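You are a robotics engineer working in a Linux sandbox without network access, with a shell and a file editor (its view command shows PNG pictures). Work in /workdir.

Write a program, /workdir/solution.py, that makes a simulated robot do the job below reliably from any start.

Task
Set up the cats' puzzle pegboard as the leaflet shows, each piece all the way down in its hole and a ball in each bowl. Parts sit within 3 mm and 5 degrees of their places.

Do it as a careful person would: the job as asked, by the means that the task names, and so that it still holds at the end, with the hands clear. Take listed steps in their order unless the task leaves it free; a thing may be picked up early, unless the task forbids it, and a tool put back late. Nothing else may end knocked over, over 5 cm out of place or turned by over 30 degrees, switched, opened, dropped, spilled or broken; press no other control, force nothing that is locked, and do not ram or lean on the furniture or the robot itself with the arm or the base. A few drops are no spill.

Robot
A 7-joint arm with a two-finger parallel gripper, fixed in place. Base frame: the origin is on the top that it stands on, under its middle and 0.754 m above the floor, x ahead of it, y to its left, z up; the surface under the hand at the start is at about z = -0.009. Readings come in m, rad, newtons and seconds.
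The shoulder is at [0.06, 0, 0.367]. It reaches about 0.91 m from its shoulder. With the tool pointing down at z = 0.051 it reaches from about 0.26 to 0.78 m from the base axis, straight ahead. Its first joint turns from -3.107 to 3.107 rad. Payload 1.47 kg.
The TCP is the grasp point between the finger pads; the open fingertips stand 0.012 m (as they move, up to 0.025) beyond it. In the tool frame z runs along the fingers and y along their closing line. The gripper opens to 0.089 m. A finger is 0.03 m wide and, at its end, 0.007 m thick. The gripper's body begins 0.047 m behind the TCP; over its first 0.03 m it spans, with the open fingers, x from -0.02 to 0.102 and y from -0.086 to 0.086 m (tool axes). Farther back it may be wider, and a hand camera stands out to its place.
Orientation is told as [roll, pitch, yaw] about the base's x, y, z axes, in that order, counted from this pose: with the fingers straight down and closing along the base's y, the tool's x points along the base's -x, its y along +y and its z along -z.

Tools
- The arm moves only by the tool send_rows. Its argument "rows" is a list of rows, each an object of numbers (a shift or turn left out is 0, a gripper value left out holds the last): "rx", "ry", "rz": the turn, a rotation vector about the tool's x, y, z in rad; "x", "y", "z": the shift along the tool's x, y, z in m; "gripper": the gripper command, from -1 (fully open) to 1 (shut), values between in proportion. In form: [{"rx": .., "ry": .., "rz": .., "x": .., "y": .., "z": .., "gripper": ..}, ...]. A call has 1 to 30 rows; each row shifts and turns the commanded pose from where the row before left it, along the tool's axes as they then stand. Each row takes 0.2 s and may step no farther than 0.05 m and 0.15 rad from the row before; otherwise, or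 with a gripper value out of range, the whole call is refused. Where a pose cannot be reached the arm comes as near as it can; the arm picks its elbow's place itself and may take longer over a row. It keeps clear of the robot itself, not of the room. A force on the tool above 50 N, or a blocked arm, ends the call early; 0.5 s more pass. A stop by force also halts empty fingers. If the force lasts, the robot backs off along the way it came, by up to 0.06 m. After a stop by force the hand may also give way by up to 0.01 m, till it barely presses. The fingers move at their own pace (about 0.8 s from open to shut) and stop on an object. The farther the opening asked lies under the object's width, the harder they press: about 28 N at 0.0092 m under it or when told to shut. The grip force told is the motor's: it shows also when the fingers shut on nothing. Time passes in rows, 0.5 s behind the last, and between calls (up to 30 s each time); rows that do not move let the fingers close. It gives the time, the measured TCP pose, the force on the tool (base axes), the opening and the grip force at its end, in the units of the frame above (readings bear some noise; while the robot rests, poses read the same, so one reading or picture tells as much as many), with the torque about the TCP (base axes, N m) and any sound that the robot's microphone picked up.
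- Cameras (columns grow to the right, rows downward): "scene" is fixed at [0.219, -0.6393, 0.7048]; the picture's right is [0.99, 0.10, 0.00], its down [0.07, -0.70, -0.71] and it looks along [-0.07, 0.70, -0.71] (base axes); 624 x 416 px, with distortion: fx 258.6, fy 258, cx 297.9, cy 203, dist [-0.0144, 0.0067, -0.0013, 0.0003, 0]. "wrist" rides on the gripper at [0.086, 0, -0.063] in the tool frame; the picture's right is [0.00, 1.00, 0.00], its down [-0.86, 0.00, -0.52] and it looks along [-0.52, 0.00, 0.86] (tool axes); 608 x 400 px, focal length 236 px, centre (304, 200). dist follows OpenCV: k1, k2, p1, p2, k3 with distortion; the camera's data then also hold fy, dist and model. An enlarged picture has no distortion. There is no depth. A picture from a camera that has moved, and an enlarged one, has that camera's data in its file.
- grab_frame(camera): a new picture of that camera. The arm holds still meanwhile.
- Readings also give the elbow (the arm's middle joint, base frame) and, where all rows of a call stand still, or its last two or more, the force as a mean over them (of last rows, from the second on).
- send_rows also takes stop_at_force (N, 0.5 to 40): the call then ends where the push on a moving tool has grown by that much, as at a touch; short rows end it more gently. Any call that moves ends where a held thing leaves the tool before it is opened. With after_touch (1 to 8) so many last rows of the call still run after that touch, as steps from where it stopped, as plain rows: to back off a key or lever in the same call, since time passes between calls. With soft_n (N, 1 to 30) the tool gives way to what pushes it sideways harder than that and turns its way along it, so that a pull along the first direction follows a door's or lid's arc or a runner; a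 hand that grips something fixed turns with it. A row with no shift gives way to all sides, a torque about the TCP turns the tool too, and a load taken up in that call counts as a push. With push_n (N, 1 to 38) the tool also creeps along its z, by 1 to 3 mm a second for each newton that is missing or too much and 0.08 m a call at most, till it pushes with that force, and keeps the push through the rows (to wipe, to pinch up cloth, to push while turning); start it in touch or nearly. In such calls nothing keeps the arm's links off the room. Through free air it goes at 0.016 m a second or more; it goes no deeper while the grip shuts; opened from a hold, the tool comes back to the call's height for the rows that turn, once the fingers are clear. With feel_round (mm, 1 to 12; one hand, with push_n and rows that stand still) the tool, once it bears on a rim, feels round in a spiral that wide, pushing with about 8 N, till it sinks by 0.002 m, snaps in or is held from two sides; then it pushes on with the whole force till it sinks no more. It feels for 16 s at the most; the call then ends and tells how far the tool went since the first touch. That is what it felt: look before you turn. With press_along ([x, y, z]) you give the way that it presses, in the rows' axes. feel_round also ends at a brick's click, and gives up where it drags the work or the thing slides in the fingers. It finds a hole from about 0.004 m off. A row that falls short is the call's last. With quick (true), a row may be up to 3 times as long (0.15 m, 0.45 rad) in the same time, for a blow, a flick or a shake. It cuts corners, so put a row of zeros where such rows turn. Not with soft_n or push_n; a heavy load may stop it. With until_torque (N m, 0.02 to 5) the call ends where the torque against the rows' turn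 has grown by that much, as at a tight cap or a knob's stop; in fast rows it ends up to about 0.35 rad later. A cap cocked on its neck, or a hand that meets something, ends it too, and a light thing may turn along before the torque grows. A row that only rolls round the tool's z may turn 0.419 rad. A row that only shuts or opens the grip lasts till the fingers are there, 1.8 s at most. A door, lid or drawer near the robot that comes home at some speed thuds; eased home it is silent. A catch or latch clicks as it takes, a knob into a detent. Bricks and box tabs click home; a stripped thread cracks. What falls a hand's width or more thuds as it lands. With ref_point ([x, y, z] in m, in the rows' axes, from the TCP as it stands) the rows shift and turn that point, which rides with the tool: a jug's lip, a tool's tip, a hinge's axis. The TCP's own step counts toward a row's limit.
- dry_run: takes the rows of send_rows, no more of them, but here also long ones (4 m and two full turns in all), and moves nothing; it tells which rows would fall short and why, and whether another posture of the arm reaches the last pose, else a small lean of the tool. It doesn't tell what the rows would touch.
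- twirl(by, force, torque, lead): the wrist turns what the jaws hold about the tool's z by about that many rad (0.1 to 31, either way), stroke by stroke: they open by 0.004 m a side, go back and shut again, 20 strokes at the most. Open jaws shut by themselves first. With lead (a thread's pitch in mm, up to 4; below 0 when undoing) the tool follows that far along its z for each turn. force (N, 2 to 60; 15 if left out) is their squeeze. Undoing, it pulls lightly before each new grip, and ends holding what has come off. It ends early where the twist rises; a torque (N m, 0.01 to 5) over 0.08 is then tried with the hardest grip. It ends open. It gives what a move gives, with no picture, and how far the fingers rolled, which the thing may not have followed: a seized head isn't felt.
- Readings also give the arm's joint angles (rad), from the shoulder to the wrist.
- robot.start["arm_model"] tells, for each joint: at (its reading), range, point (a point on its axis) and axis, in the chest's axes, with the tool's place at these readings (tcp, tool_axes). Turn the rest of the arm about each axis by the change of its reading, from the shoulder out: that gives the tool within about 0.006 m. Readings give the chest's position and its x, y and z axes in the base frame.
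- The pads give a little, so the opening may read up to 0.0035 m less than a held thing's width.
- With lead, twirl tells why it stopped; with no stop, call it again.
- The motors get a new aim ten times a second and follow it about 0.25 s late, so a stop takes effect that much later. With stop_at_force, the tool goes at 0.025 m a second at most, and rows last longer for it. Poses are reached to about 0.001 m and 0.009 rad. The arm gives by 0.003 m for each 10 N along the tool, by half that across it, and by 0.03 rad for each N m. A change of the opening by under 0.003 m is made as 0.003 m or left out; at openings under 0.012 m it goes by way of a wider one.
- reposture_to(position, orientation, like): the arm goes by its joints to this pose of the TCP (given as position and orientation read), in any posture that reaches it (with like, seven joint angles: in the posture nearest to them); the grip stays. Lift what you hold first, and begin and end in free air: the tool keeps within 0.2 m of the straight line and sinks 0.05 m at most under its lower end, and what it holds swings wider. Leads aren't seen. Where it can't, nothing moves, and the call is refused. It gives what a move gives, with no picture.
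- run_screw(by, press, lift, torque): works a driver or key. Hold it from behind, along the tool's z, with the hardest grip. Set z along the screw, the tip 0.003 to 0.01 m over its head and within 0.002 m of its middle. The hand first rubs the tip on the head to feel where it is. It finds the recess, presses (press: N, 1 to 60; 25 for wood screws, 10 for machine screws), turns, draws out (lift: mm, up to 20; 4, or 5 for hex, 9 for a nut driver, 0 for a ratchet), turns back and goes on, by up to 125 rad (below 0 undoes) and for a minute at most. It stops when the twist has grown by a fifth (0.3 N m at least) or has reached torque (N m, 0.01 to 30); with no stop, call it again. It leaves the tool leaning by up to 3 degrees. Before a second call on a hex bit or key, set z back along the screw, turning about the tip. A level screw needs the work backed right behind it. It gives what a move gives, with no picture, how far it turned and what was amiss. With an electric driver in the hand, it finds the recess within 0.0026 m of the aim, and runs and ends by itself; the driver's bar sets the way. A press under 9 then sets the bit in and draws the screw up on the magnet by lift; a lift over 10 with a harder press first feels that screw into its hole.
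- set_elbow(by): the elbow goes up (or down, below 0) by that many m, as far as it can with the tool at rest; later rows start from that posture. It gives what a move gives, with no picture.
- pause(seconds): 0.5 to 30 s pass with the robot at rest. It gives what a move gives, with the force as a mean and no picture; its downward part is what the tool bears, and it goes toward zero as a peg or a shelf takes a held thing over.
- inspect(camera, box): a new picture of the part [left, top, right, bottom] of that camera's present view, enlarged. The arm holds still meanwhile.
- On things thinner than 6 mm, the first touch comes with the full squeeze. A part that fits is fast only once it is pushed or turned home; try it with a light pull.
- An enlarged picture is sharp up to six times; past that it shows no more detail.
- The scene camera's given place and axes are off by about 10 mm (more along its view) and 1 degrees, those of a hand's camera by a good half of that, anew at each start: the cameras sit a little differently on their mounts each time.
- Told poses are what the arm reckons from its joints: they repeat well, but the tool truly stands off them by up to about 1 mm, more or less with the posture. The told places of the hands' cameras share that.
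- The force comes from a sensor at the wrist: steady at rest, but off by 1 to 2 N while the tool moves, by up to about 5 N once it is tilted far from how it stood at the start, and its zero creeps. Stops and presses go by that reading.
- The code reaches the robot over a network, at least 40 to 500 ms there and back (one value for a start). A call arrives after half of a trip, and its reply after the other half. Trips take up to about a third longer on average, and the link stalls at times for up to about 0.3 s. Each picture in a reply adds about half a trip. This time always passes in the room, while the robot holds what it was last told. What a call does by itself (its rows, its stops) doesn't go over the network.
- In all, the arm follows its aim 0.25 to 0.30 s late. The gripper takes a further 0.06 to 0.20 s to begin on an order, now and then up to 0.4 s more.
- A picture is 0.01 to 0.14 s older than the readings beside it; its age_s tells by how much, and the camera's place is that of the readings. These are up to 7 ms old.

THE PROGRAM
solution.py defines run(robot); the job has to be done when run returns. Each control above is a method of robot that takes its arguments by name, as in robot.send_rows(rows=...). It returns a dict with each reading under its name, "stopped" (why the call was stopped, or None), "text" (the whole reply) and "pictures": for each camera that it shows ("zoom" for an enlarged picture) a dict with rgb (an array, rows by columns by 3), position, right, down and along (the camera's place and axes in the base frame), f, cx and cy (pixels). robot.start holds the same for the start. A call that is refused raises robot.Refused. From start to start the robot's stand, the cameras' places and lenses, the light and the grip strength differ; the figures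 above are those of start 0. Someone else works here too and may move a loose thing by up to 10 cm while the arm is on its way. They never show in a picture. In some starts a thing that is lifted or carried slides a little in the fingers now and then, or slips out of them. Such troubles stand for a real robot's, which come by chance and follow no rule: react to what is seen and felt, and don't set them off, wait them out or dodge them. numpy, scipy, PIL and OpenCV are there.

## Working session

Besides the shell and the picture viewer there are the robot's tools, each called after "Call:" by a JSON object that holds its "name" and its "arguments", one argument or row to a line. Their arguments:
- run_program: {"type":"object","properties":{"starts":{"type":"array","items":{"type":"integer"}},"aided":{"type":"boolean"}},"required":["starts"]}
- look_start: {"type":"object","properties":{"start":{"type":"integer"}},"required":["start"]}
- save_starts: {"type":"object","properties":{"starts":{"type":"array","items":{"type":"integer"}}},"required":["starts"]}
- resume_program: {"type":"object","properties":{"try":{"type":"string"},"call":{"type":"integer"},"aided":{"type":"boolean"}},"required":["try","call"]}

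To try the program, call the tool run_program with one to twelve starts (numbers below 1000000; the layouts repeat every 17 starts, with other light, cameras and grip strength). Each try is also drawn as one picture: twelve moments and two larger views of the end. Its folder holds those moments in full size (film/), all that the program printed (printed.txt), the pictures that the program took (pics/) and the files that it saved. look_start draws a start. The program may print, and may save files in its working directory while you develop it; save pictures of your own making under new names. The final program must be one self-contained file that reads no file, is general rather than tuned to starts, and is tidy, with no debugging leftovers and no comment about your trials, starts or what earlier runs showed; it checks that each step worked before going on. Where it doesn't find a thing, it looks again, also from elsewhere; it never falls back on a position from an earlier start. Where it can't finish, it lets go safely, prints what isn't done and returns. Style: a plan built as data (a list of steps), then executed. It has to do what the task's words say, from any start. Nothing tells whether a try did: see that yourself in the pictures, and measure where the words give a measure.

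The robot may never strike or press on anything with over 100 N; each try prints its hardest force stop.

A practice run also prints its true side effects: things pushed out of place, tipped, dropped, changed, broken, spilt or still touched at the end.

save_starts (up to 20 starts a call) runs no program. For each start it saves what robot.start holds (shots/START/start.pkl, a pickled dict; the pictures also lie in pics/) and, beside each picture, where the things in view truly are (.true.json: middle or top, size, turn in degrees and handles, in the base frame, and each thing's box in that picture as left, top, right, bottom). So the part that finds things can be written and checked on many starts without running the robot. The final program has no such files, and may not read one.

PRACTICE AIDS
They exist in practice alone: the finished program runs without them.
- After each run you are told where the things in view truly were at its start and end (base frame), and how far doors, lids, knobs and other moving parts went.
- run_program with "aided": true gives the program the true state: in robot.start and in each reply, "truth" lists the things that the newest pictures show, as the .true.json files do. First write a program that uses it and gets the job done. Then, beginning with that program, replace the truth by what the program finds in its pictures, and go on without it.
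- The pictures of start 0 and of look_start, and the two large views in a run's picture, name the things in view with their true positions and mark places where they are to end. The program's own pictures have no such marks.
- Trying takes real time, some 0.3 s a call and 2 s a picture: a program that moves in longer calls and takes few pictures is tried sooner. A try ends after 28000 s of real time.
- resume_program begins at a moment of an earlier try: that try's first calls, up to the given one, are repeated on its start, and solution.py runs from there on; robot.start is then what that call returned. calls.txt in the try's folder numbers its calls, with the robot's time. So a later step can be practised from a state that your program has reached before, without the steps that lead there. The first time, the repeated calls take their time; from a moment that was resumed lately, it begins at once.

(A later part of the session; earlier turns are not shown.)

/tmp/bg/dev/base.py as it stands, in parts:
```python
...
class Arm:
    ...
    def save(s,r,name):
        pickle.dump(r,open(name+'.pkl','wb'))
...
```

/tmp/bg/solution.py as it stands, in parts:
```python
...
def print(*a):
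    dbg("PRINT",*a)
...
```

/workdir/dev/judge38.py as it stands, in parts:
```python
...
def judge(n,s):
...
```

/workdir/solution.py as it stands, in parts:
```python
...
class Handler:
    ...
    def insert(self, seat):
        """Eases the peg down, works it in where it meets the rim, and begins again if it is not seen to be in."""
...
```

Call:
{"name": "run_program", "arguments": {
  "starts": [71400,71401,71402,71404,71405,71406,71408,71410,71411,71412,71415,71416]
}}

```text
start 71400: the program ran to its end; ended at 802 s after 508 calls; force stops 0; side effects: none; picture: runs/042_start71400/film.png
truly, at the start (base frame, m): wavy rib middle [0.549, 0.052, 0.023], turned -132.0 degrees; wavy rib middle [0.176, -0.367, 0.023], turned -132.0 degrees; short cone middle [0.067, -0.189, 0.025], turned -132.0 degrees; short cone middle [0.027, -0.234, 0.025], turned -132.0 degrees; short cone middle [-0.013, -0.278, 0.025], turned -132.0 degrees; paw bowl middle [0.462, 0.059, 0.026], turned -132.0 degrees; paw bowl middle [0.479, 0.146, 0.026], turned -132.0 degrees; paw bowl middle [0.563, 0.173, 0.026], turned -132.0 degrees; arched tunnel middle [0.127, -0.323, 0.033], turned -132.0 degrees; tall cone middle [0.114, -0.231, 0.037], turned -132.0 degrees; tall cone middle [0.074, -0.275, 0.037], turned -132.0 degrees; tall cone middle [0.034, -0.32, 0.037], turned -132.0 degrees; toadstool peg middle [0.404, 0.107, 0.033], turned -132.0 degrees; rattle ball middle [0.379, 0.169, 0.02], turned -132.0 degrees; rattle ball middle [0.42, 0.216, 0.02], turned -132.0 degrees; rattle ball middle [0.461, 0.262, 0.02], turned -132.0 degrees
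truly, at the end (base frame, m): wavy rib middle [0.322, 0.012, 0.028], turned -130.0 degrees; wavy rib middle [0.332, -0.101, 0.028], turned -40.0 degrees; short cone middle [0.23, -0.224, 0.03], turned -81.0 degrees; short cone middle [0.338, -0.157, 0.03], turned -63.0 degrees; short cone middle [0.282, -0.162, 0.03], turned -78.0 degrees; paw bowl middle [0.41, -0.009, 0.031], turned -142.0 degrees; paw bowl middle [0.471, -0.06, 0.031], turned -158.0 degrees; paw bowl middle [0.419, -0.122, 0.031], turned -154.0 degrees; arched tunnel middle [0.194, -0.142, 0.038], turned -129.0 degrees; tall cone middle [0.291, -0.275, 0.042], turned -105.0 degrees; tall cone middle [0.343, -0.214, 0.042], turned -67.0 degrees; tall cone middle [0.287, -0.219, 0.042], turned -97.0 degrees; toadstool peg middle [0.358, -0.071, 0.038], turned -102.0 degrees; rattle ball middle [0.41, -0.009, 0.039], turned -161.0 degrees; rattle ball middle [0.471, -0.06, 0.039], turned 119.0 degrees; rattle ball middle [0.419, -0.122, 0.039], turned 130.0 degrees
The wavy rib: the fingers met something on their way to it.
All 16 pieces sit where the leaflet shows them.

start 71401: the program ran to its end; ended at 640 s after 457 calls; force stops 0; side effects: none; picture: runs/042_start71401/film.png
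truly, at the start (base frame, m): wavy rib middle [0.318, -0.738, 0.026], turned 141.0 degrees; wavy rib middle [-0.115, -0.382, 0.026], turned 141.0 degrees; short cone middle [0.058, -0.266, 0.028], turned 141.0 degrees; short cone middle [0.012, -0.228, 0.028], turned 141.0 degrees; short cone middle [-0.034, -0.19, 0.028], turned 141.0 degrees; paw bowl middle [0.322, -0.651, 0.029], turned 141.0 degrees; paw bowl middle [0.41, -0.664, 0.029], turned 141.0 degrees; paw bowl middle [0.44, -0.747, 0.029], turned 141.0 degrees; arched tunnel middle [-0.074, -0.332, 0.036], turned 141.0 degrees; tall cone middle [0.018, -0.315, 0.04], turned 141.0 degrees; tall cone middle [-0.028, -0.277, 0.04], turned 141.0 degrees; tall cone middle [-0.074, -0.239, 0.04], turned 141.0 degrees; toadstool peg middle [0.367, -0.591, 0.036], turned 141.0 degrees; rattle ball middle [0.429, -0.563, 0.023], turned 141.0 degrees; rattle ball middle [0.477, -0.603, 0.023], turned 141.0 degrees; rattle ball middle [0.525, -0.642, 0.023], turned 141.0 degrees
truly, at the end (base frame, m): wavy rib middle [0.181, -0.496, 0.031], turned 51.0 degrees; wavy rib middle [0.293, -0.485, 0.031], turned 141.0 degrees; short cone middle [0.119, -0.445, 0.033], turned 179.0 degrees; short cone middle [0.124, -0.501, 0.033], turned -156.0 degrees; short cone middle [0.057, -0.395, 0.033], turned 166.0 degrees; paw bowl middle [0.274, -0.572, 0.034], turned 140.0 degrees; paw bowl middle [0.222, -0.634, 0.034], turned 127.0 degrees; paw bowl middle [0.161, -0.583, 0.034], turned 113.0 degrees; arched tunnel middle [0.138, -0.358, 0.041], turned 140.0 degrees; tall cone middle [0.062, -0.451, 0.045], turned 164.0 degrees; tall cone middle [0.068, -0.508, 0.045], turned 128.0 degrees; tall cone middle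 [0.007, -0.457, 0.045], turned 148.0 degrees; toadstool peg middle [0.211, -0.522, 0.041], turned 171.0 degrees; rattle ball middle [0.274, -0.572, 0.042], turned 97.0 degrees; rattle ball middle [0.222, -0.634, 0.042], turned 159.0 degrees; rattle ball middle [0.161, -0.583, 0.042], turned -169.0 degrees
The rattle ball: it is not where it was seen.
All 16 pieces sit where the leaflet shows them.

start 71402: the program ran to its end; ended at 823 s after 517 calls; force stops 0; side effects: none; picture: runs/042_start71402/film.png
truly, at the start (base frame, m): wavy rib middle [0.407, 0.359, 0.025], turned -94.0 degrees; wavy rib middle [0.368, -0.199, 0.025], turned -94.0 degrees; short cone middle [0.172, -0.126, 0.027], turned -94.0 degrees; short cone middle [0.168, -0.186, 0.027], turned -94.0 degrees; short cone middle [0.164, -0.245, 0.027], turned -94.0 degrees; paw bowl middle [0.333, 0.312, 0.028], turned -94.0 degrees; paw bowl middle [0.293, 0.391, 0.028], turned -94.0 degrees; paw bowl middle [0.344, 0.464, 0.028], turned -94.0 degrees; arched tunnel middle [0.303, -0.195, 0.035], turned -94.0 degrees; tall cone middle [0.235, -0.13, 0.039], turned -94.0 degrees; tall cone middle [0.231, -0.19, 0.039], turned -94.0 degrees; tall cone middle [0.227, -0.25, 0.039], turned -94.0 degrees; toadstool peg middle [0.258, 0.314, 0.035], turned -94.0 degrees; rattle ball middle [0.2, 0.348, 0.021], turned -94.0 degrees; rattle ball middle [0.205, 0.41, 0.021], turned -94.0 degrees; rattle ball middle [0.209, 0.472, 0.021], turned -94.0 degrees
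truly, at the end (base frame, m): wavy rib middle [0.256, 0.19, 0.029], turned 85.0 degrees; wavy rib middle [0.328, 0.103, 0.029], turned -5.0 degrees; short cone middle [0.314, -0.056, 0.031], turned -57.0 degrees; short cone middle [0.321, 0.024, 0.031], turned 72.0 degrees; short cone middle [0.365, 0.06, 0.031], turned -76.0 degrees; paw bowl middle [0.339, 0.223, 0.032], turned -105.0 degrees; paw bowl middle [0.419, 0.216, 0.032], turned -122.0 degrees; paw bowl middle [0.412, 0.136, 0.032], turned -131.0 degrees; arched tunnel middle [0.238, -0.009, 0.039], turned 85.0 degrees; tall cone middle [0.393, -0.063, 0.043], turned -68.0 degrees; tall cone middle [0.358, -0.02, 0.043], turned -17.0 degrees; tall cone middle [0.401, 0.016, 0.043], turned -35.0 degrees; toadstool peg middle [0.332, 0.143, 0.039], turned -79.0 degrees; rattle ball middle [0.339, 0.223, 0.04], turned 178.0 degrees; rattle ball middle [0.419, 0.216, 0.04], turned -140.0 degrees; rattle ball middle [0.412, 0.136, 0.04], turned -141.0 degrees
The arched tunnel: it is not in the fingers.
The short cone: it is not in the fingers.
The short cone: the fingers met something on their way to it.
All 16 pieces sit where the leaflet shows them.

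start 71404: the program ran to its end; ended at 893 s after 511 calls; force stops 0; side effects: none; picture: runs/042_start71404/film.png
truly, at the start (base frame, m): wavy rib middle [0.742, -0.389, 0.024], turned 175.0 degrees; wavy rib middle [0.184, -0.34, 0.024], turned 175.0 degrees; short cone middle [0.262, -0.146, 0.026], turned 175.0 degrees; short cone middle [0.202, -0.14, 0.026], turned 175.0 degrees; short cone middle [0.142, -0.135, 0.026], turned 175.0 degrees; paw bowl middle [0.696, -0.314, 0.027], turned 175.0 degrees; paw bowl middle [0.776, -0.276, 0.027], turned 175.0 degrees; paw bowl middle [0.848, -0.328, 0.027], turned 175.0 degrees; arched tunnel middle [0.19, -0.275, 0.034], turned 175.0 degrees; tall cone middle [0.256, -0.208, 0.038], turned 175.0 degrees; tall cone middle [0.196, -0.203, 0.038], turned 175.0 degrees; tall cone middle [0.136, -0.198, 0.038], turned 175.0 degrees; toadstool peg middle [0.7, -0.239, 0.034], turned 175.0 degrees; rattle ball middle [0.735, -0.182, 0.02], turned 175.0 degrees; rattle ball middle [0.797, -0.188, 0.02], turned 175.0 degrees; rattle ball middle [0.859, -0.193, 0.02], turned 175.0 degrees
truly, at the end (base frame, m): wavy rib middle [0.493, -0.266, 0.029], turned 85.0 degrees; wavy rib middle [0.579, -0.194, 0.029], turned 175.0 degrees; short cone middle [0.449, -0.303, 0.031], turned -157.0 degrees; short cone middle [0.413, -0.259, 0.031], turned 153.0 degrees; short cone middle [0.333, -0.253, 0.031], turned 17.0 degrees; paw bowl middle [0.612, -0.277, 0.032], turned 174.0 degrees; paw bowl middle [0.605, -0.356, 0.032], turned 163.0 degrees; paw bowl middle [0.525, -0.349, 0.032], turned 131.0 degrees; arched tunnel middle [0.38, -0.176, 0.039], turned 175.0 degrees; tall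 cone middle [0.369, -0.296, 0.043], turned 163.0 degrees; tall cone middle [0.406, -0.34, 0.043], turned -173.0 degrees; tall cone middle [0.326, -0.332, 0.043], turned 162.0 degrees; toadstool peg middle [0.533, -0.27, 0.039], turned -157.0 degrees; rattle ball middle [0.612, -0.277, 0.04], turned -10.0 degrees; rattle ball middle [0.605, -0.356, 0.04], turned 156.0 degrees; rattle ball middle [0.525, -0.349, 0.04], turned 121.0 degrees
The short cone: it could not be put in.
The toadstool peg: it is not where it was seen.
All 16 pieces sit where the leaflet shows them.

start 71405: the program ran to its end; ended at 661 s after 427 calls; force stops 0; side effects: none; picture: runs/042_start71405/film.png
truly, at the start (base frame, m): wavy rib middle [0.406, 0.37, 0.027], turned -94.0 degrees; wavy rib middle [0.367, -0.189, 0.027], turned -94.0 degrees; short cone middle [0.172, -0.115, 0.029], turned -94.0 degrees; short cone middle [0.168, -0.175, 0.029], turned -94.0 degrees; short cone middle [0.163, -0.234, 0.029], turned -94.0 degrees; paw bowl middle [0.333, 0.323, 0.03], turned -94.0 degrees; paw bowl middle [0.293, 0.402, 0.03], turned -94.0 degrees; paw bowl middle [0.344, 0.475, 0.03], turned -94.0 degrees; arched tunnel middle [0.302, -0.184, 0.037], turned -94.0 degrees; tall cone middle [0.235, -0.119, 0.041], turned -94.0 degrees; tall cone middle [0.23, -0.179, 0.041], turned -94.0 degrees; tall cone middle [0.226, -0.239, 0.041], turned -94.0 degrees; toadstool peg middle [0.258, 0.325, 0.037], turned -94.0 degrees; rattle ball middle [0.2, 0.359, 0.023], turned -94.0 degrees; rattle ball middle [0.205, 0.421, 0.023], turned -94.0 degrees; rattle ball middle [0.209, 0.483, 0.023], turned -94.0 degrees
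truly, at the end (base frame, m): wavy rib middle [0.253, 0.202, 0.031], turned -96.0 degrees; wavy rib middle [0.325, 0.115, 0.031], turned -6.0 degrees; short cone middle [0.308, -0.045, 0.033], turned -88.0 degrees; short cone middle [0.317, 0.035, 0.033], turned -59.0 degrees; short cone middle [0.36, 0.07, 0.033], turned 60.0 degrees; paw bowl middle [0.337, 0.234, 0.034], turned -105.0 degrees; paw bowl middle [0.416, 0.225, 0.034], turned -122.0 degrees; paw bowl middle [0.408, 0.146, 0.034], turned -130.0 degrees; arched tunnel middle [0.233, 0.003, 0.041], turned -96.0 degrees; tall cone middle [0.388, -0.053, 0.045], turned -84.0 degrees; tall cone middle [0.352, -0.009, 0.045], turned -49.0 degrees; tall cone middle [0.396, 0.027, 0.045], turned -34.0 degrees; toadstool peg middle [0.329, 0.154, 0.041], turned -78.0 degrees; rattle ball middle [0.337, 0.234, 0.042], turned -130.0 degrees; rattle ball middle [0.416, 0.225, 0.042], turned 171.0 degrees; rattle ball middle [0.408, 0.146, 0.042], turned -150.0 degrees
All 16 pieces sit where the leaflet shows them.

start 71406: the program ran to its end; ended at 607 s after 392 calls; force stops 0; side effects: none; picture: runs/042_start71406/film.png
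truly, at the start (base frame, m): wavy rib middle [0.477, 0.042, 0.019], turned -123.0 degrees; wavy rib middle [0.169, -0.425, 0.019], turned -123.0 degrees; short cone middle [0.035, -0.265, 0.021], turned -123.0 degrees; short cone middle [0.002, -0.315, 0.021], turned -123.0 degrees; short cone middle [-0.031, -0.365, 0.021], turned -123.0 degrees; paw bowl middle [0.39, 0.037, 0.022], turned -123.0 degrees; paw bowl middle [0.395, 0.126, 0.022], turned -123.0 degrees; paw bowl middle [0.474, 0.164, 0.022], turned -123.0 degrees; arched tunnel middle [0.115, -0.389, 0.029], turned -123.0 degrees; tall cone middle [0.088, -0.3, 0.033], turned -123.0 degrees; tall cone middle [0.055, -0.35, 0.033], turned -123.0 degrees; tall cone middle [0.022, -0.4, 0.033], turned -123.0 degrees; toadstool peg middle [0.326, 0.076, 0.029], turned -123.0 degrees; rattle ball middle [0.292, 0.134, 0.015], turned -123.0 degrees; rattle ball middle [0.327, 0.186, 0.015], turned -123.0 degrees; rattle ball middle [0.361, 0.238, 0.015], turned -123.0 degrees
truly, at the end (base frame, m): wavy rib middle [0.252, -0.119, 0.023], turned 147.0 degrees; wavy rib middle [0.228, -0.008, 0.023], turned 57.0 degrees; short cone middle [0.207, -0.186, 0.025], turned -94.0 degrees; short cone middle [0.263, -0.175, 0.025], turned -109.0 degrees; short cone middle [0.163, -0.253, 0.025], turned -72.0 degrees; paw bowl middle [0.384, -0.064, 0.026], turned -141.0 degrees; paw bowl middle [0.317, -0.02, 0.026], turned -149.0 degrees; paw bowl middle [0.34, -0.13, 0.026], turned -156.0 degrees; arched tunnel middle [0.118, -0.176, 0.033], turned -123.0 degrees; tall cone middle [0.274, -0.23, 0.037], turned -72.0 degrees; tall cone middle [0.218, -0.241, 0.037], turned -75.0 degrees; tall cone middle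 [0.23, -0.297, 0.037], turned -103.0 degrees; toadstool peg middle [0.273, -0.086, 0.033], turned -87.0 degrees; rattle ball middle [0.34, -0.13, 0.034], turned -83.0 degrees; rattle ball middle [0.384, -0.064, 0.034], turned -75.0 degrees; rattle ball middle [0.317, -0.02, 0.034], turned -173.0 degrees
All 16 pieces sit where the leaflet shows them.

start 71408: the program ran to its end; ended at 559 s after 392 calls; force stops 0; side effects: none; picture: runs/042_start71408/film.png
truly, at the start (base frame, m): wavy rib middle [0.687, -0.458, 0.025], turned 172.0 degrees; wavy rib middle [0.133, -0.377, 0.025], turned 172.0 degrees; short cone middle [0.221, -0.188, 0.027], turned 172.0 degrees; short cone middle [0.162, -0.179, 0.027], turned 172.0 degrees; short cone middle [0.103, -0.17, 0.027], turned 172.0 degrees; paw bowl middle [0.646, -0.381, 0.028], turned 172.0 degrees; paw bowl middle [0.727, -0.348, 0.028], turned 172.0 degrees; paw bowl middle [0.796, -0.403, 0.028], turned 172.0 degrees; arched tunnel middle [0.142, -0.313, 0.035], turned 172.0 degrees; tall cone middle [0.212, -0.25, 0.039], turned 172.0 degrees; tall cone middle [0.153, -0.241, 0.039], turned 172.0 degrees; tall cone middle [0.093, -0.233, 0.039], turned 172.0 degrees; toadstool peg middle [0.654, -0.307, 0.035], turned 172.0 degrees; rattle ball middle [0.692, -0.252, 0.021], turned 172.0 degrees; rattle ball middle [0.753, -0.261, 0.021], turned 172.0 degrees; rattle ball middle [0.815, -0.27, 0.021], turned 172.0 degrees
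truly, at the end (base frame, m): wavy rib middle [0.444, -0.322, 0.03], turned 82.0 degrees; wavy rib middle [0.535, -0.254, 0.03], turned 172.0 degrees; short cone middle [0.399, -0.355, 0.032], turned -165.0 degrees; short cone middle [0.365, -0.31, 0.032], turned -129.0 degrees; short cone middle [0.286, -0.299, 0.032], turned 179.0 degrees; paw bowl middle [0.563, -0.339, 0.033], turned 171.0 degrees; paw bowl middle [0.551, -0.418, 0.033], turned 159.0 degrees; paw bowl middle [0.472, -0.407, 0.033], turned 140.0 degrees; arched tunnel middle [0.337, -0.225, 0.04], turned 172.0 degrees; tall cone middle [0.319, -0.344, 0.044], turned 162.0 degrees; tall cone middle [0.275, -0.377, 0.044], turned 136.0 degrees; tall cone middle [0.353, -0.389, 0.044], turned 139.0 degrees; toadstool peg middle [0.484, -0.327, 0.04], turned -169.0 degrees; rattle ball middle [0.563, -0.339, 0.041], turned -162.0 degrees; rattle ball middle [0.551, -0.418, 0.041], turned 131.0 degrees; rattle ball middle [0.472, -0.407, 0.041], turned 146.0 degrees
All 16 pieces sit where the leaflet shows them.

start 71410: the program ran to its end; ended at 746 s after 464 calls; force stops 0; side effects: none; picture: runs/042_start71410/film.png
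truly, at the start (base frame, m): wavy rib middle [0.355, 0.215, 0.02], turned -86.0 degrees; wavy rib middle [0.392, -0.344, 0.02], turned -86.0 degrees; short cone middle [0.188, -0.297, 0.022], turned -86.0 degrees; short cone middle [0.192, -0.357, 0.022], turned -86.0 degrees; short cone middle [0.196, -0.417, 0.022], turned -86.0 degrees; paw bowl middle [0.289, 0.158, 0.023], turned -86.0 degrees; paw bowl middle [0.239, 0.231, 0.023], turned -86.0 degrees; paw bowl middle [0.279, 0.31, 0.023], turned -86.0 degrees; arched tunnel middle [0.327, -0.348, 0.03], turned -86.0 degrees; tall cone middle [0.251, -0.293, 0.034], turned -86.0 degrees; tall cone middle [0.255, -0.353, 0.034], turned -86.0 degrees; tall cone middle [0.259, -0.413, 0.034], turned -86.0 degrees; toadstool peg middle [0.214, 0.15, 0.03], turned -86.0 degrees; rattle ball middle [0.152, 0.176, 0.016], turned -86.0 degrees; rattle ball middle [0.148, 0.238, 0.016], turned -86.0 degrees; rattle ball middle [0.144, 0.3, 0.016], turned -86.0 degrees
truly, at the end (base frame, m): wavy rib middle [0.313, -0.05, 0.024], turned -177.0 degrees; wavy rib middle [0.228, 0.025, 0.024], turned 94.0 degrees; short cone middle [0.355, -0.087, 0.026], turned -66.0 degrees; short cone middle [0.322, -0.209, 0.026], turned -41.0 degrees; short cone middle [0.317, -0.129, 0.026], turned -56.0 degrees; paw bowl middle [0.306, 0.07, 0.027], turned -105.0 degrees; paw bowl middle [0.385, 0.075, 0.027], turned -126.0 degrees; paw bowl middle [0.39, -0.005, 0.027], turned -112.0 degrees; arched tunnel middle [0.239, -0.174, 0.034], turned -87.0 degrees; tall cone middle [0.397, -0.125, 0.038], turned -50.0 degrees; tall cone middle [0.402, -0.205, 0.038], turned -68.0 degrees; tall cone middle [0.359, -0.167, 0.038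], turned -7.0 degrees; toadstool peg middle [0.31, -0.01, 0.034], turned 138.0 degrees; rattle ball middle [0.39, -0.005, 0.035], turned -90.0 degrees; rattle ball middle [0.385, 0.075, 0.035], turned -141.0 degrees; rattle ball middle [0.306, 0.07, 0.035], turned -144.0 degrees
All 16 pieces sit where the leaflet shows them.

start 71411: the program ran to its end; ended at 818 s after 475 calls; force stops 0; side effects: none; picture: runs/042_start71411/film.png
truly, at the start (base frame, m): wavy rib middle [0.425, 0.237, 0.022], turned -101.0 degrees; wavy rib middle [0.321, -0.313, 0.022], turned -101.0 degrees; short cone middle [0.136, -0.217, 0.024], turned -101.0 degrees; short cone middle [0.124, -0.276, 0.024], turned -101.0 degrees; short cone middle [0.113, -0.335, 0.024], turned -101.0 degrees; paw bowl middle [0.347, 0.199, 0.025], turned -101.0 degrees; paw bowl middle [0.317, 0.282, 0.025], turned -101.0 degrees; paw bowl middle [0.375, 0.349, 0.025], turned -101.0 degrees; arched tunnel middle [0.257, -0.301, 0.032], turned -101.0 degrees; tall cone middle [0.197, -0.228, 0.036], turned -101.0 degrees; tall cone middle [0.186, -0.287, 0.036], turned -101.0 degrees; tall cone middle [0.175, -0.346, 0.036], turned -101.0 degrees; toadstool peg middle [0.272, 0.21, 0.032], turned -101.0 degrees; rattle ball middle [0.219, 0.251, 0.018], turned -101.0 degrees; rattle ball middle [0.231, 0.312, 0.018], turned -101.0 degrees; rattle ball middle [0.242, 0.373, 0.018], turned -101.0 degrees
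truly, at the end (base frame, m): wavy rib middle [0.317, -0.006, 0.026], turned 168.0 degrees; wavy rib middle [0.255, 0.089, 0.026], turned 78.0 degrees; short cone middle [0.348, -0.054, 0.028], turned -115.0 degrees; short cone middle [0.3, -0.085, 0.028], turned -43.0 degrees; short cone middle [0.284, -0.163, 0.028], turned -41.0 degrees; paw bowl middle [0.342, 0.111, 0.029], turned -114.0 degrees; paw bowl middle [0.419, 0.094, 0.029], turned -134.0 degrees; paw bowl middle [0.403, 0.016, 0.029], turned -160.0 degrees; arched tunnel middle [0.213, -0.107, 0.036], turned -102.0 degrees; tall cone middle [0.331, -0.133, 0.04], turned -68.0 degrees; tall cone middle [0.362, -0.18, 0.04], turned -64.0 degrees; tall cone middle [0.378, -0.101, 0.04], turned -62.0 degrees; toadstool peg middle [0.324, 0.032, 0.036], turned -78.0 degrees; rattle ball middle [0.342, 0.111, 0.037], turned -135.0 degrees; rattle ball middle [0.403, 0.016, 0.037], turned -152.0 degrees; rattle ball middle [0.419, 0.094, 0.037], turned -163.0 degrees
The paw bowl: it is not in the fingers.
All 16 pieces sit where the leaflet shows them.

start 71412: the program ran to its end; ended at 559 s after 411 calls; force stops 0; side effects: none; picture: runs/042_start71412/film.png
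truly, at the start (base frame, m): wavy rib middle [0.65, -0.456, 0.028], turned 173.0 degrees; wavy rib middle [0.094, -0.388, 0.028], turned 173.0 degrees; short cone middle [0.178, -0.197, 0.03], turned 173.0 degrees; short cone middle [0.118, -0.19, 0.03], turned 173.0 degrees; short cone middle [0.058, -0.183, 0.03], turned 173.0 degrees; paw bowl middle [0.607, -0.38, 0.031], turned 173.0 degrees; paw bowl middle [0.688, -0.344, 0.031], turned 173.0 degrees; paw bowl middle [0.758, -0.398, 0.031], turned 173.0 degrees; arched tunnel middle [0.102, -0.324, 0.038], turned 173.0 degrees; tall cone middle [0.17, -0.26, 0.042], turned 173.0 degrees; tall cone middle [0.11, -0.252, 0.042], turned 173.0 degrees; tall cone middle [0.051, -0.245, 0.042], turned 173.0 degrees; toadstool peg middle [0.613, -0.305, 0.038], turned 173.0 degrees; rattle ball middle [0.65, -0.249, 0.024], turned 173.0 degrees; rattle ball middle [0.711, -0.257, 0.024], turned 173.0 degrees; rattle ball middle [0.773, -0.264, 0.024], turned 173.0 degrees
truly, at the end (base frame, m): wavy rib middle [0.405, -0.325, 0.032], turned 83.0 degrees; wavy rib middle [0.494, -0.256, 0.032], turned 173.0 degrees; short cone middle [0.36, -0.36, 0.034], turned 167.0 degrees; short cone middle [0.325, -0.316, 0.034], turned -119.0 degrees; short cone middle [0.245, -0.306, 0.034], turned 175.0 degrees; paw bowl middle [0.523, -0.34, 0.035], turned 172.0 degrees; paw bowl middle [0.514, -0.419, 0.035], turned 159.0 degrees; paw bowl middle [0.434, -0.41, 0.035], turned 155.0 degrees; arched tunnel middle [0.294, -0.231, 0.042], turned 173.0 degrees; tall cone middle [0.28, -0.35, 0.046], turned -178.0 degrees; tall cone middle [0.315, -0.395, 0.046], turned 150.0 degrees; tall cone middle [0.236, -0.385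, 0.046], turned 155.0 degrees; toadstool peg middle [0.444, -0.33, 0.042], turned -139.0 degrees; rattle ball middle [0.523, -0.34, 0.043], turned 113.0 degrees; rattle ball middle [0.514, -0.419, 0.043], turned 38.0 degrees; rattle ball middle [0.434, -0.41, 0.043], turned 18.0 degrees
All 16 pieces sit where the leaflet shows them.

start 71415: the program ran to its end; ended at 688 s after 458 calls; force stops 0; side effects: none; picture: runs/042_start71415/film.png
truly, at the start (base frame, m): wavy rib middle [0.563, -0.029, 0.022], turned -140.0 degrees; wavy rib middle [0.131, -0.386, 0.022], turned -140.0 degrees; short cone middle [0.05, -0.194, 0.024], turned -140.0 degrees; short cone middle [0.004, -0.232, 0.024], turned -140.0 degrees; short cone middle [-0.042, -0.27, 0.024], turned -140.0 degrees; paw bowl middle [0.478, -0.009, 0.025], turned -140.0 degrees; paw bowl middle [0.508, 0.075, 0.025], turned -140.0 degrees; paw bowl middle [0.595, 0.088, 0.025], turned -140.0 degrees; arched tunnel middle [0.09, -0.336, 0.032], turned -140.0 degrees; tall cone middle [0.09, -0.243, 0.036], turned -140.0 degrees; tall cone middle [0.044, -0.281, 0.036], turned -140.0 degrees; tall cone middle [-0.002, -0.319, 0.036], turned -140.0 degrees; toadstool peg middle [0.428, 0.047, 0.032], turned -140.0 degrees; rattle ball middle [0.413, 0.113, 0.018], turned -140.0 degrees; rattle ball middle [0.461, 0.152, 0.018], turned -140.0 degrees; rattle ball middle [0.508, 0.192, 0.018], turned -140.0 degrees
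truly, at the end (base frame, m): wavy rib middle [0.339, -0.038, 0.027], turned -143.0 degrees; wavy rib middle [0.324, -0.15, 0.027], turned -53.0 degrees; short cone middle [0.197, -0.247, 0.029], turned -94.0 degrees; short cone middle [0.26, -0.198, 0.029], turned -142.0 degrees; short cone middle [0.317, -0.206, 0.029], turned -114.0 degrees; paw bowl middle [0.405, -0.189, 0.03], turned -168.0 degrees; paw bowl middle [0.42, -0.077, 0.03], turned -162.0 degrees; paw bowl middle [0.468, -0.141, 0.03], turned -168.0 degrees; arched tunnel middle [0.181, -0.159, 0.037], turned 37.0 degrees; tall cone middle [0.245, -0.31, 0.041], turned -132.0 degrees; tall cone middle [0.253, -0.254, 0.041], turned -70.0 degrees; tall cone middle [0.309, -0.262, 0.041], turned -85.0 degrees; toadstool peg middle [0.356, -0.126, 0.037], turned -126.0 degrees; rattle ball middle [0.42, -0.077, 0.037], turned -123.0 degrees; rattle ball middle [0.468, -0.141, 0.037], turned -48.0 degrees; rattle ball middle [0.405, -0.189, 0.037], turned -175.0 degrees
All 16 pieces sit where the leaflet shows them.

start 71416: the program ran to its end; ended at 589 s after 434 calls; force stops 0; side effects: none; picture: runs/042_start71416/film.png
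truly, at the start (base frame, m): wavy rib middle [0.427, -0.687, 0.025], turned 149.0 degrees; wavy rib middle [-0.054, -0.4, 0.025], turned 149.0 degrees; short cone middle [0.1, -0.259, 0.027], turned 149.0 degrees; short cone middle [0.048, -0.228, 0.027], turned 149.0 degrees; short cone middle [-0.004, -0.197, 0.027], turned 149.0 degrees; paw bowl middle [0.418, -0.6, 0.028], turned 149.0 degrees; paw bowl middle [0.506, -0.6, 0.028], turned 149.0 degrees; paw bowl middle [0.548, -0.678, 0.028], turned 149.0 degrees; arched tunnel middle [-0.021, -0.344, 0.035], turned 149.0 degrees; tall cone middle [0.067, -0.313, 0.039], turned 149.0 degrees; tall cone middle [0.016, -0.282, 0.039], turned 149.0 degrees; tall cone middle [-0.036, -0.252, 0.039], turned 149.0 degrees; toadstool peg middle [0.454, -0.534, 0.035], turned 149.0 degrees; rattle ball middle [0.51, -0.498, 0.021], turned 149.0 degrees; rattle ball middle [0.563, -0.529, 0.021], turned 149.0 degrees; rattle ball middle [0.617, -0.561, 0.021], turned 149.0 degrees
truly, at the end (base frame, m): wavy rib middle [0.255, -0.468, 0.029], turned 59.0 degrees; wavy rib middle [0.364, -0.44, 0.029], turned 149.0 degrees; short cone middle [0.186, -0.427, 0.031], turned -144.0 degrees; short cone middle [0.2, -0.482, 0.031], turned -162.0 degrees; short cone middle [0.117, -0.386, 0.031], turned 145.0 degrees; paw bowl middle [0.357, -0.53, 0.032], turned 148.0 degrees; paw bowl middle [0.317, -0.598, 0.032], turned 136.0 degrees; paw bowl middle [0.248, -0.557, 0.032], turned 117.0 degrees; arched tunnel middle [0.193, -0.338, 0.039], turned 149.0 degrees; tall cone middle [0.131, -0.441, 0.043], turned 157.0 degrees; tall cone middle [0.076, -0.455, 0.043], turned 144.0 degrees; tall cone middle [0.145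, -0.496, 0.043], turned 151.0 degrees; toadstool peg middle [0.288, -0.489, 0.039], turned -177.0 degrees; rattle ball middle [0.357, -0.53, 0.04], turned 166.0 degrees; rattle ball middle [0.317, -0.598, 0.04], turned 130.0 degrees; rattle ball middle [0.248, -0.557, 0.04], turned 144.0 degrees
All 16 pieces sit where the leaflet shows them.
```

```bash
cd /workdir && export OMP_NUM_THREADS=1 OPENBLAS_NUM_THREADS=1 && cp solution.py final_042.py && cat > dev/judge42.py <<'EOF'
import sys; sys.path.insert(0,'dev')
from judge38 import judge
D={
71400:"549 52 176 -367 23|322 12 28 -130;332 -101 28 -40;230 -224 30;338 -157 30;282 -162 30;410 -9 31;471 -60 31;419 -122 31;194 -142 38 -129;291 -275 42;343 -214 42;287 -219 42;358 -71 38;410 -9 39;471 -60 39;419 -122 39",
71401:"318 -738 -115 -382 26|181 -496 31 51;293 -485 31 141;119 -445 33;124 -501 33;57 -395 33;274 -572 34;222 -634 34;161 -583 34;138 -358 41 140;62 -451 45;68 -508 45;7 -457 45;211 -522 41;274 -572 42;222 -634 42;161 -583 42",
71402:"407 359 368 -199 25|256 190 29 85;328 103 29 -5;314 -56 31;321 24 31;365 60 31;339 223 32;419 216 32;412 136 32;238 -9 39 85;393 -63 43;358 -20 43;401 16 43;332 143 39;339 223 40;419 216 40;412 136 40",
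71404:"742 -389 184 -340 24|493 -266 29 85;579 -194 29 175;449 -303 31;413 -259 31;333 -253 31;612 -277 32;605 -356 32;525 -349 32;380 -176 39 175;369 -296 43;406 -340 43;326 -332 43;533 -270 39;612 -277 40;605 -356 40;525 -349 40",
71405:"406 370 367 -189 27|253 202 31 -96;325 115 31 -6;308 -45 33;317 35 33;360 70 33;337 234 34;416 225 34;408 146 34;233 3 41 -96;388 -53 45;352 -9 45;396 27 45;329 154 41;337 234 42;416 225 42;408 146 42",
71406:"477 42 169 -425 19|252 -119 23 147;228 -8 23 57;207 -186 25;263 -175 25;163 -253 25;384 -64 26;317 -20 26;340 -130 26;118 -176 33 -123;274 -230 37;218 -241 37;230 -297 37;273 -86 33;340 -130 34;384 -64 34;317 -20 34",
71408:"687 -458 133 -377 25|444 -322 30 82;535 -254 30 172;399 -355 32;365 -310 32;286 -299 32;563 -339 33;551 -418 33;472 -407 33;337 -225 40 172;319 -344 44;275 -377 44;353 -389 44;484 -327 40;563 -339 41;551 -418 41;472 -407 41",
71410:"355 215 392 -344 20|313 -50 24 -177;228 25 24 94;355 -87 26;322 -209 26;317 -129 26;306 70 27;385 75 27;390 -5 27;239 -174 34 -87;397 -125 38;402 -205 38;359 -167 38;310 -10 34;390 -5 35;385 75 35;306 70 35",
71411:"425 237 321 -313 22|317 -6 26 168;255 89 26 78;348 -54 28;300 -85 28;284 -163 28;342 111 29;419 94 29;403 16 29;213 -107 36 -102;331 -133 40;362 -180 40;378 -101 40;324 32 36;342 111 37;403 16 37;419 94 37",
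71412:"650 -456 94 -388 28|405 -325 32 83;494 -256 32 173;360 -360 34;325 -316 34;245 -306 34;523 -340 35;514 -419 35;434 -410 35;294 -231 42 173;280 -350 46;315 -395 46;236 -385 46;444 -330 42;523 -340 43;514 -419 43;434 -410 43",
71415:"563 -29 131 -386 22|339 -38 27 -143;324 -150 27 -53;197 -247 29;260 -198 29;317 -206 29;405 -189 30;420 -77 30;468 -141 30;181 -159 37 37;245 -310 41;253 -254 41;309 -262 41;356 -126 37;420 -77 37;468 -141 37;405 -189 37",
71416:"427 -687 -54 -400 25|255 -468 29 59;364 -440 29 149;186 -427 31;200 -482 31;117 -386 31;357 -530 32;317 -598 32;248 -557 32;193 -338 39 149;131 -441 43;76 -455 43;145 -496 43;288 -489 39;357 -530 40;317 -598 40;248 -557 40",
}
for n,s in D.items(): print(judge(n,s))
EOF
python dev/judge42.py; python - <<'EOF'
import glob
from PIL import Image, ImageDraw
fs=sorted(glob.glob('runs/042_*/film.png'))
m=Image.new('RGB',(4*440,3*275))
for i,f in enumerate(fs):
    im=Image.open(f).crop((640,600,1280,1000)).resize((440,275)); ImageDraw.Draw(im).text((16,2),f.split('/')[1],fill='white'); m.paste(im,(i%4*440,i//4*275))
m.save('tmp/ends.png')
EOF
grep -c 'dbg\|DBG\|truth\|open(' solution.py; tail -12 solution.py
```

```text
71400 worst xy 0.9 mm, angle 0.8, height over start 5..5 (seated 4..5); board moved 40.8 mm 1.9 deg
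71401 worst xy 1.0 mm, angle 0.7, height over start 5..5 (seated 4..5); board moved 0.7 mm 0.1 deg
71402 worst xy 0.8 mm, angle 0.1, height over start 4..4 (seated 4..5); board moved 39.0 mm -1.1 deg
71404 worst xy 0.9 mm, angle 0.0, height over start 5..5 (seated 4..5); board moved 0.9 mm 0.0 deg
71405 worst xy 0.8 mm, angle 0.2, height over start 4..4 (seated 4..5); board moved 36.0 mm -1.8 deg
71406 worst xy 1.0 mm, angle 0.4, height over start 4..4 (seated 4..5); board moved 0.6 mm -0.0 deg
71408 worst xy 0.9 mm, angle 0.4, height over start 5..5 (seated 4..5); board moved 0.1 mm -0.0 deg
71410 worst xy 0.6 mm, angle 0.7, height over start 4..4 (seated 4..5); board moved 39.9 mm -0.5 deg
71411 worst xy 1.0 mm, angle 0.0, height over start 4..4 (seated 4..5); board moved 38.2 mm -1.3 deg
71412 worst xy 0.9 mm, angle 0.0, height over start 4..4 (seated 4..5); board moved 0.2 mm -0.0 deg
71415 worst xy 0.7 mm, angle 0.3, height over start 4..5 (seated 4..5); board moved 40.3 mm -2.3 deg
71416 worst xy 0.9 mm, angle 0.1, height over start 4..4 (seated 4..5); board moved 0.5 mm -0.1 deg
0

def run(robot):
    job = Job(robot)
    try:
        job.prepare()
        for step in build_plan(job.places):
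            job.carry_out(step)
    except (Setback, robot.Refused, ValueError, cv2.error) as reason:
        job.handler.give_up()
        print(f"Stopped: {reason}. Not done: {'; '.join(map(str, job.unfilled(job.places))) or 'everything'}.")
    else:
        print(f"All {len(job.places)} pieces sit where the leaflet shows them.")
```

View /workdir/tmp/ends.png

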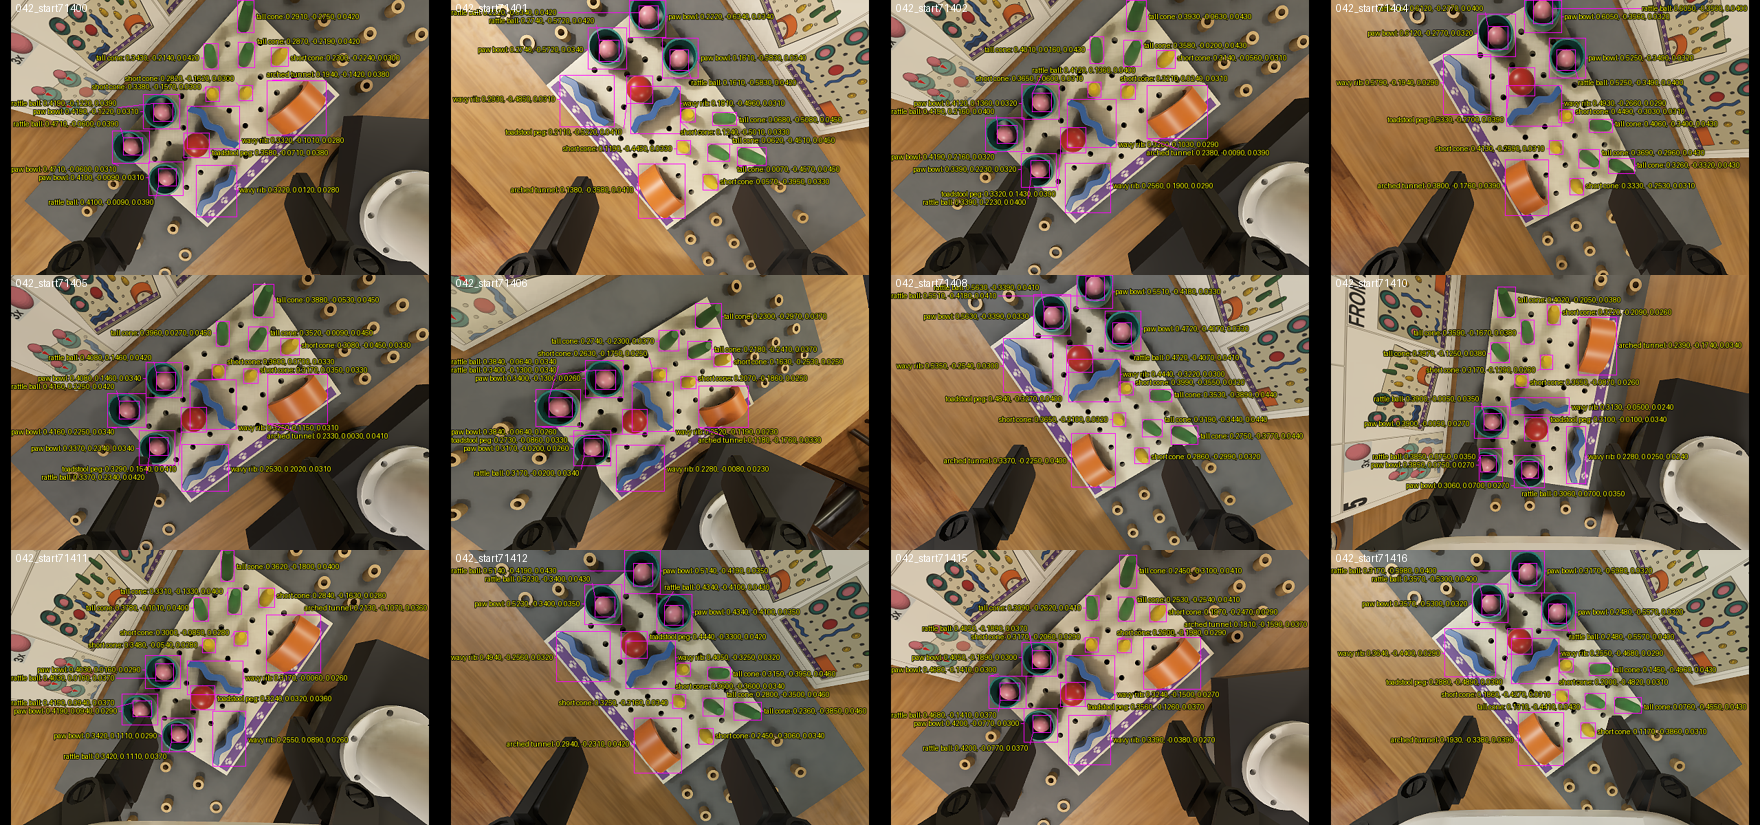

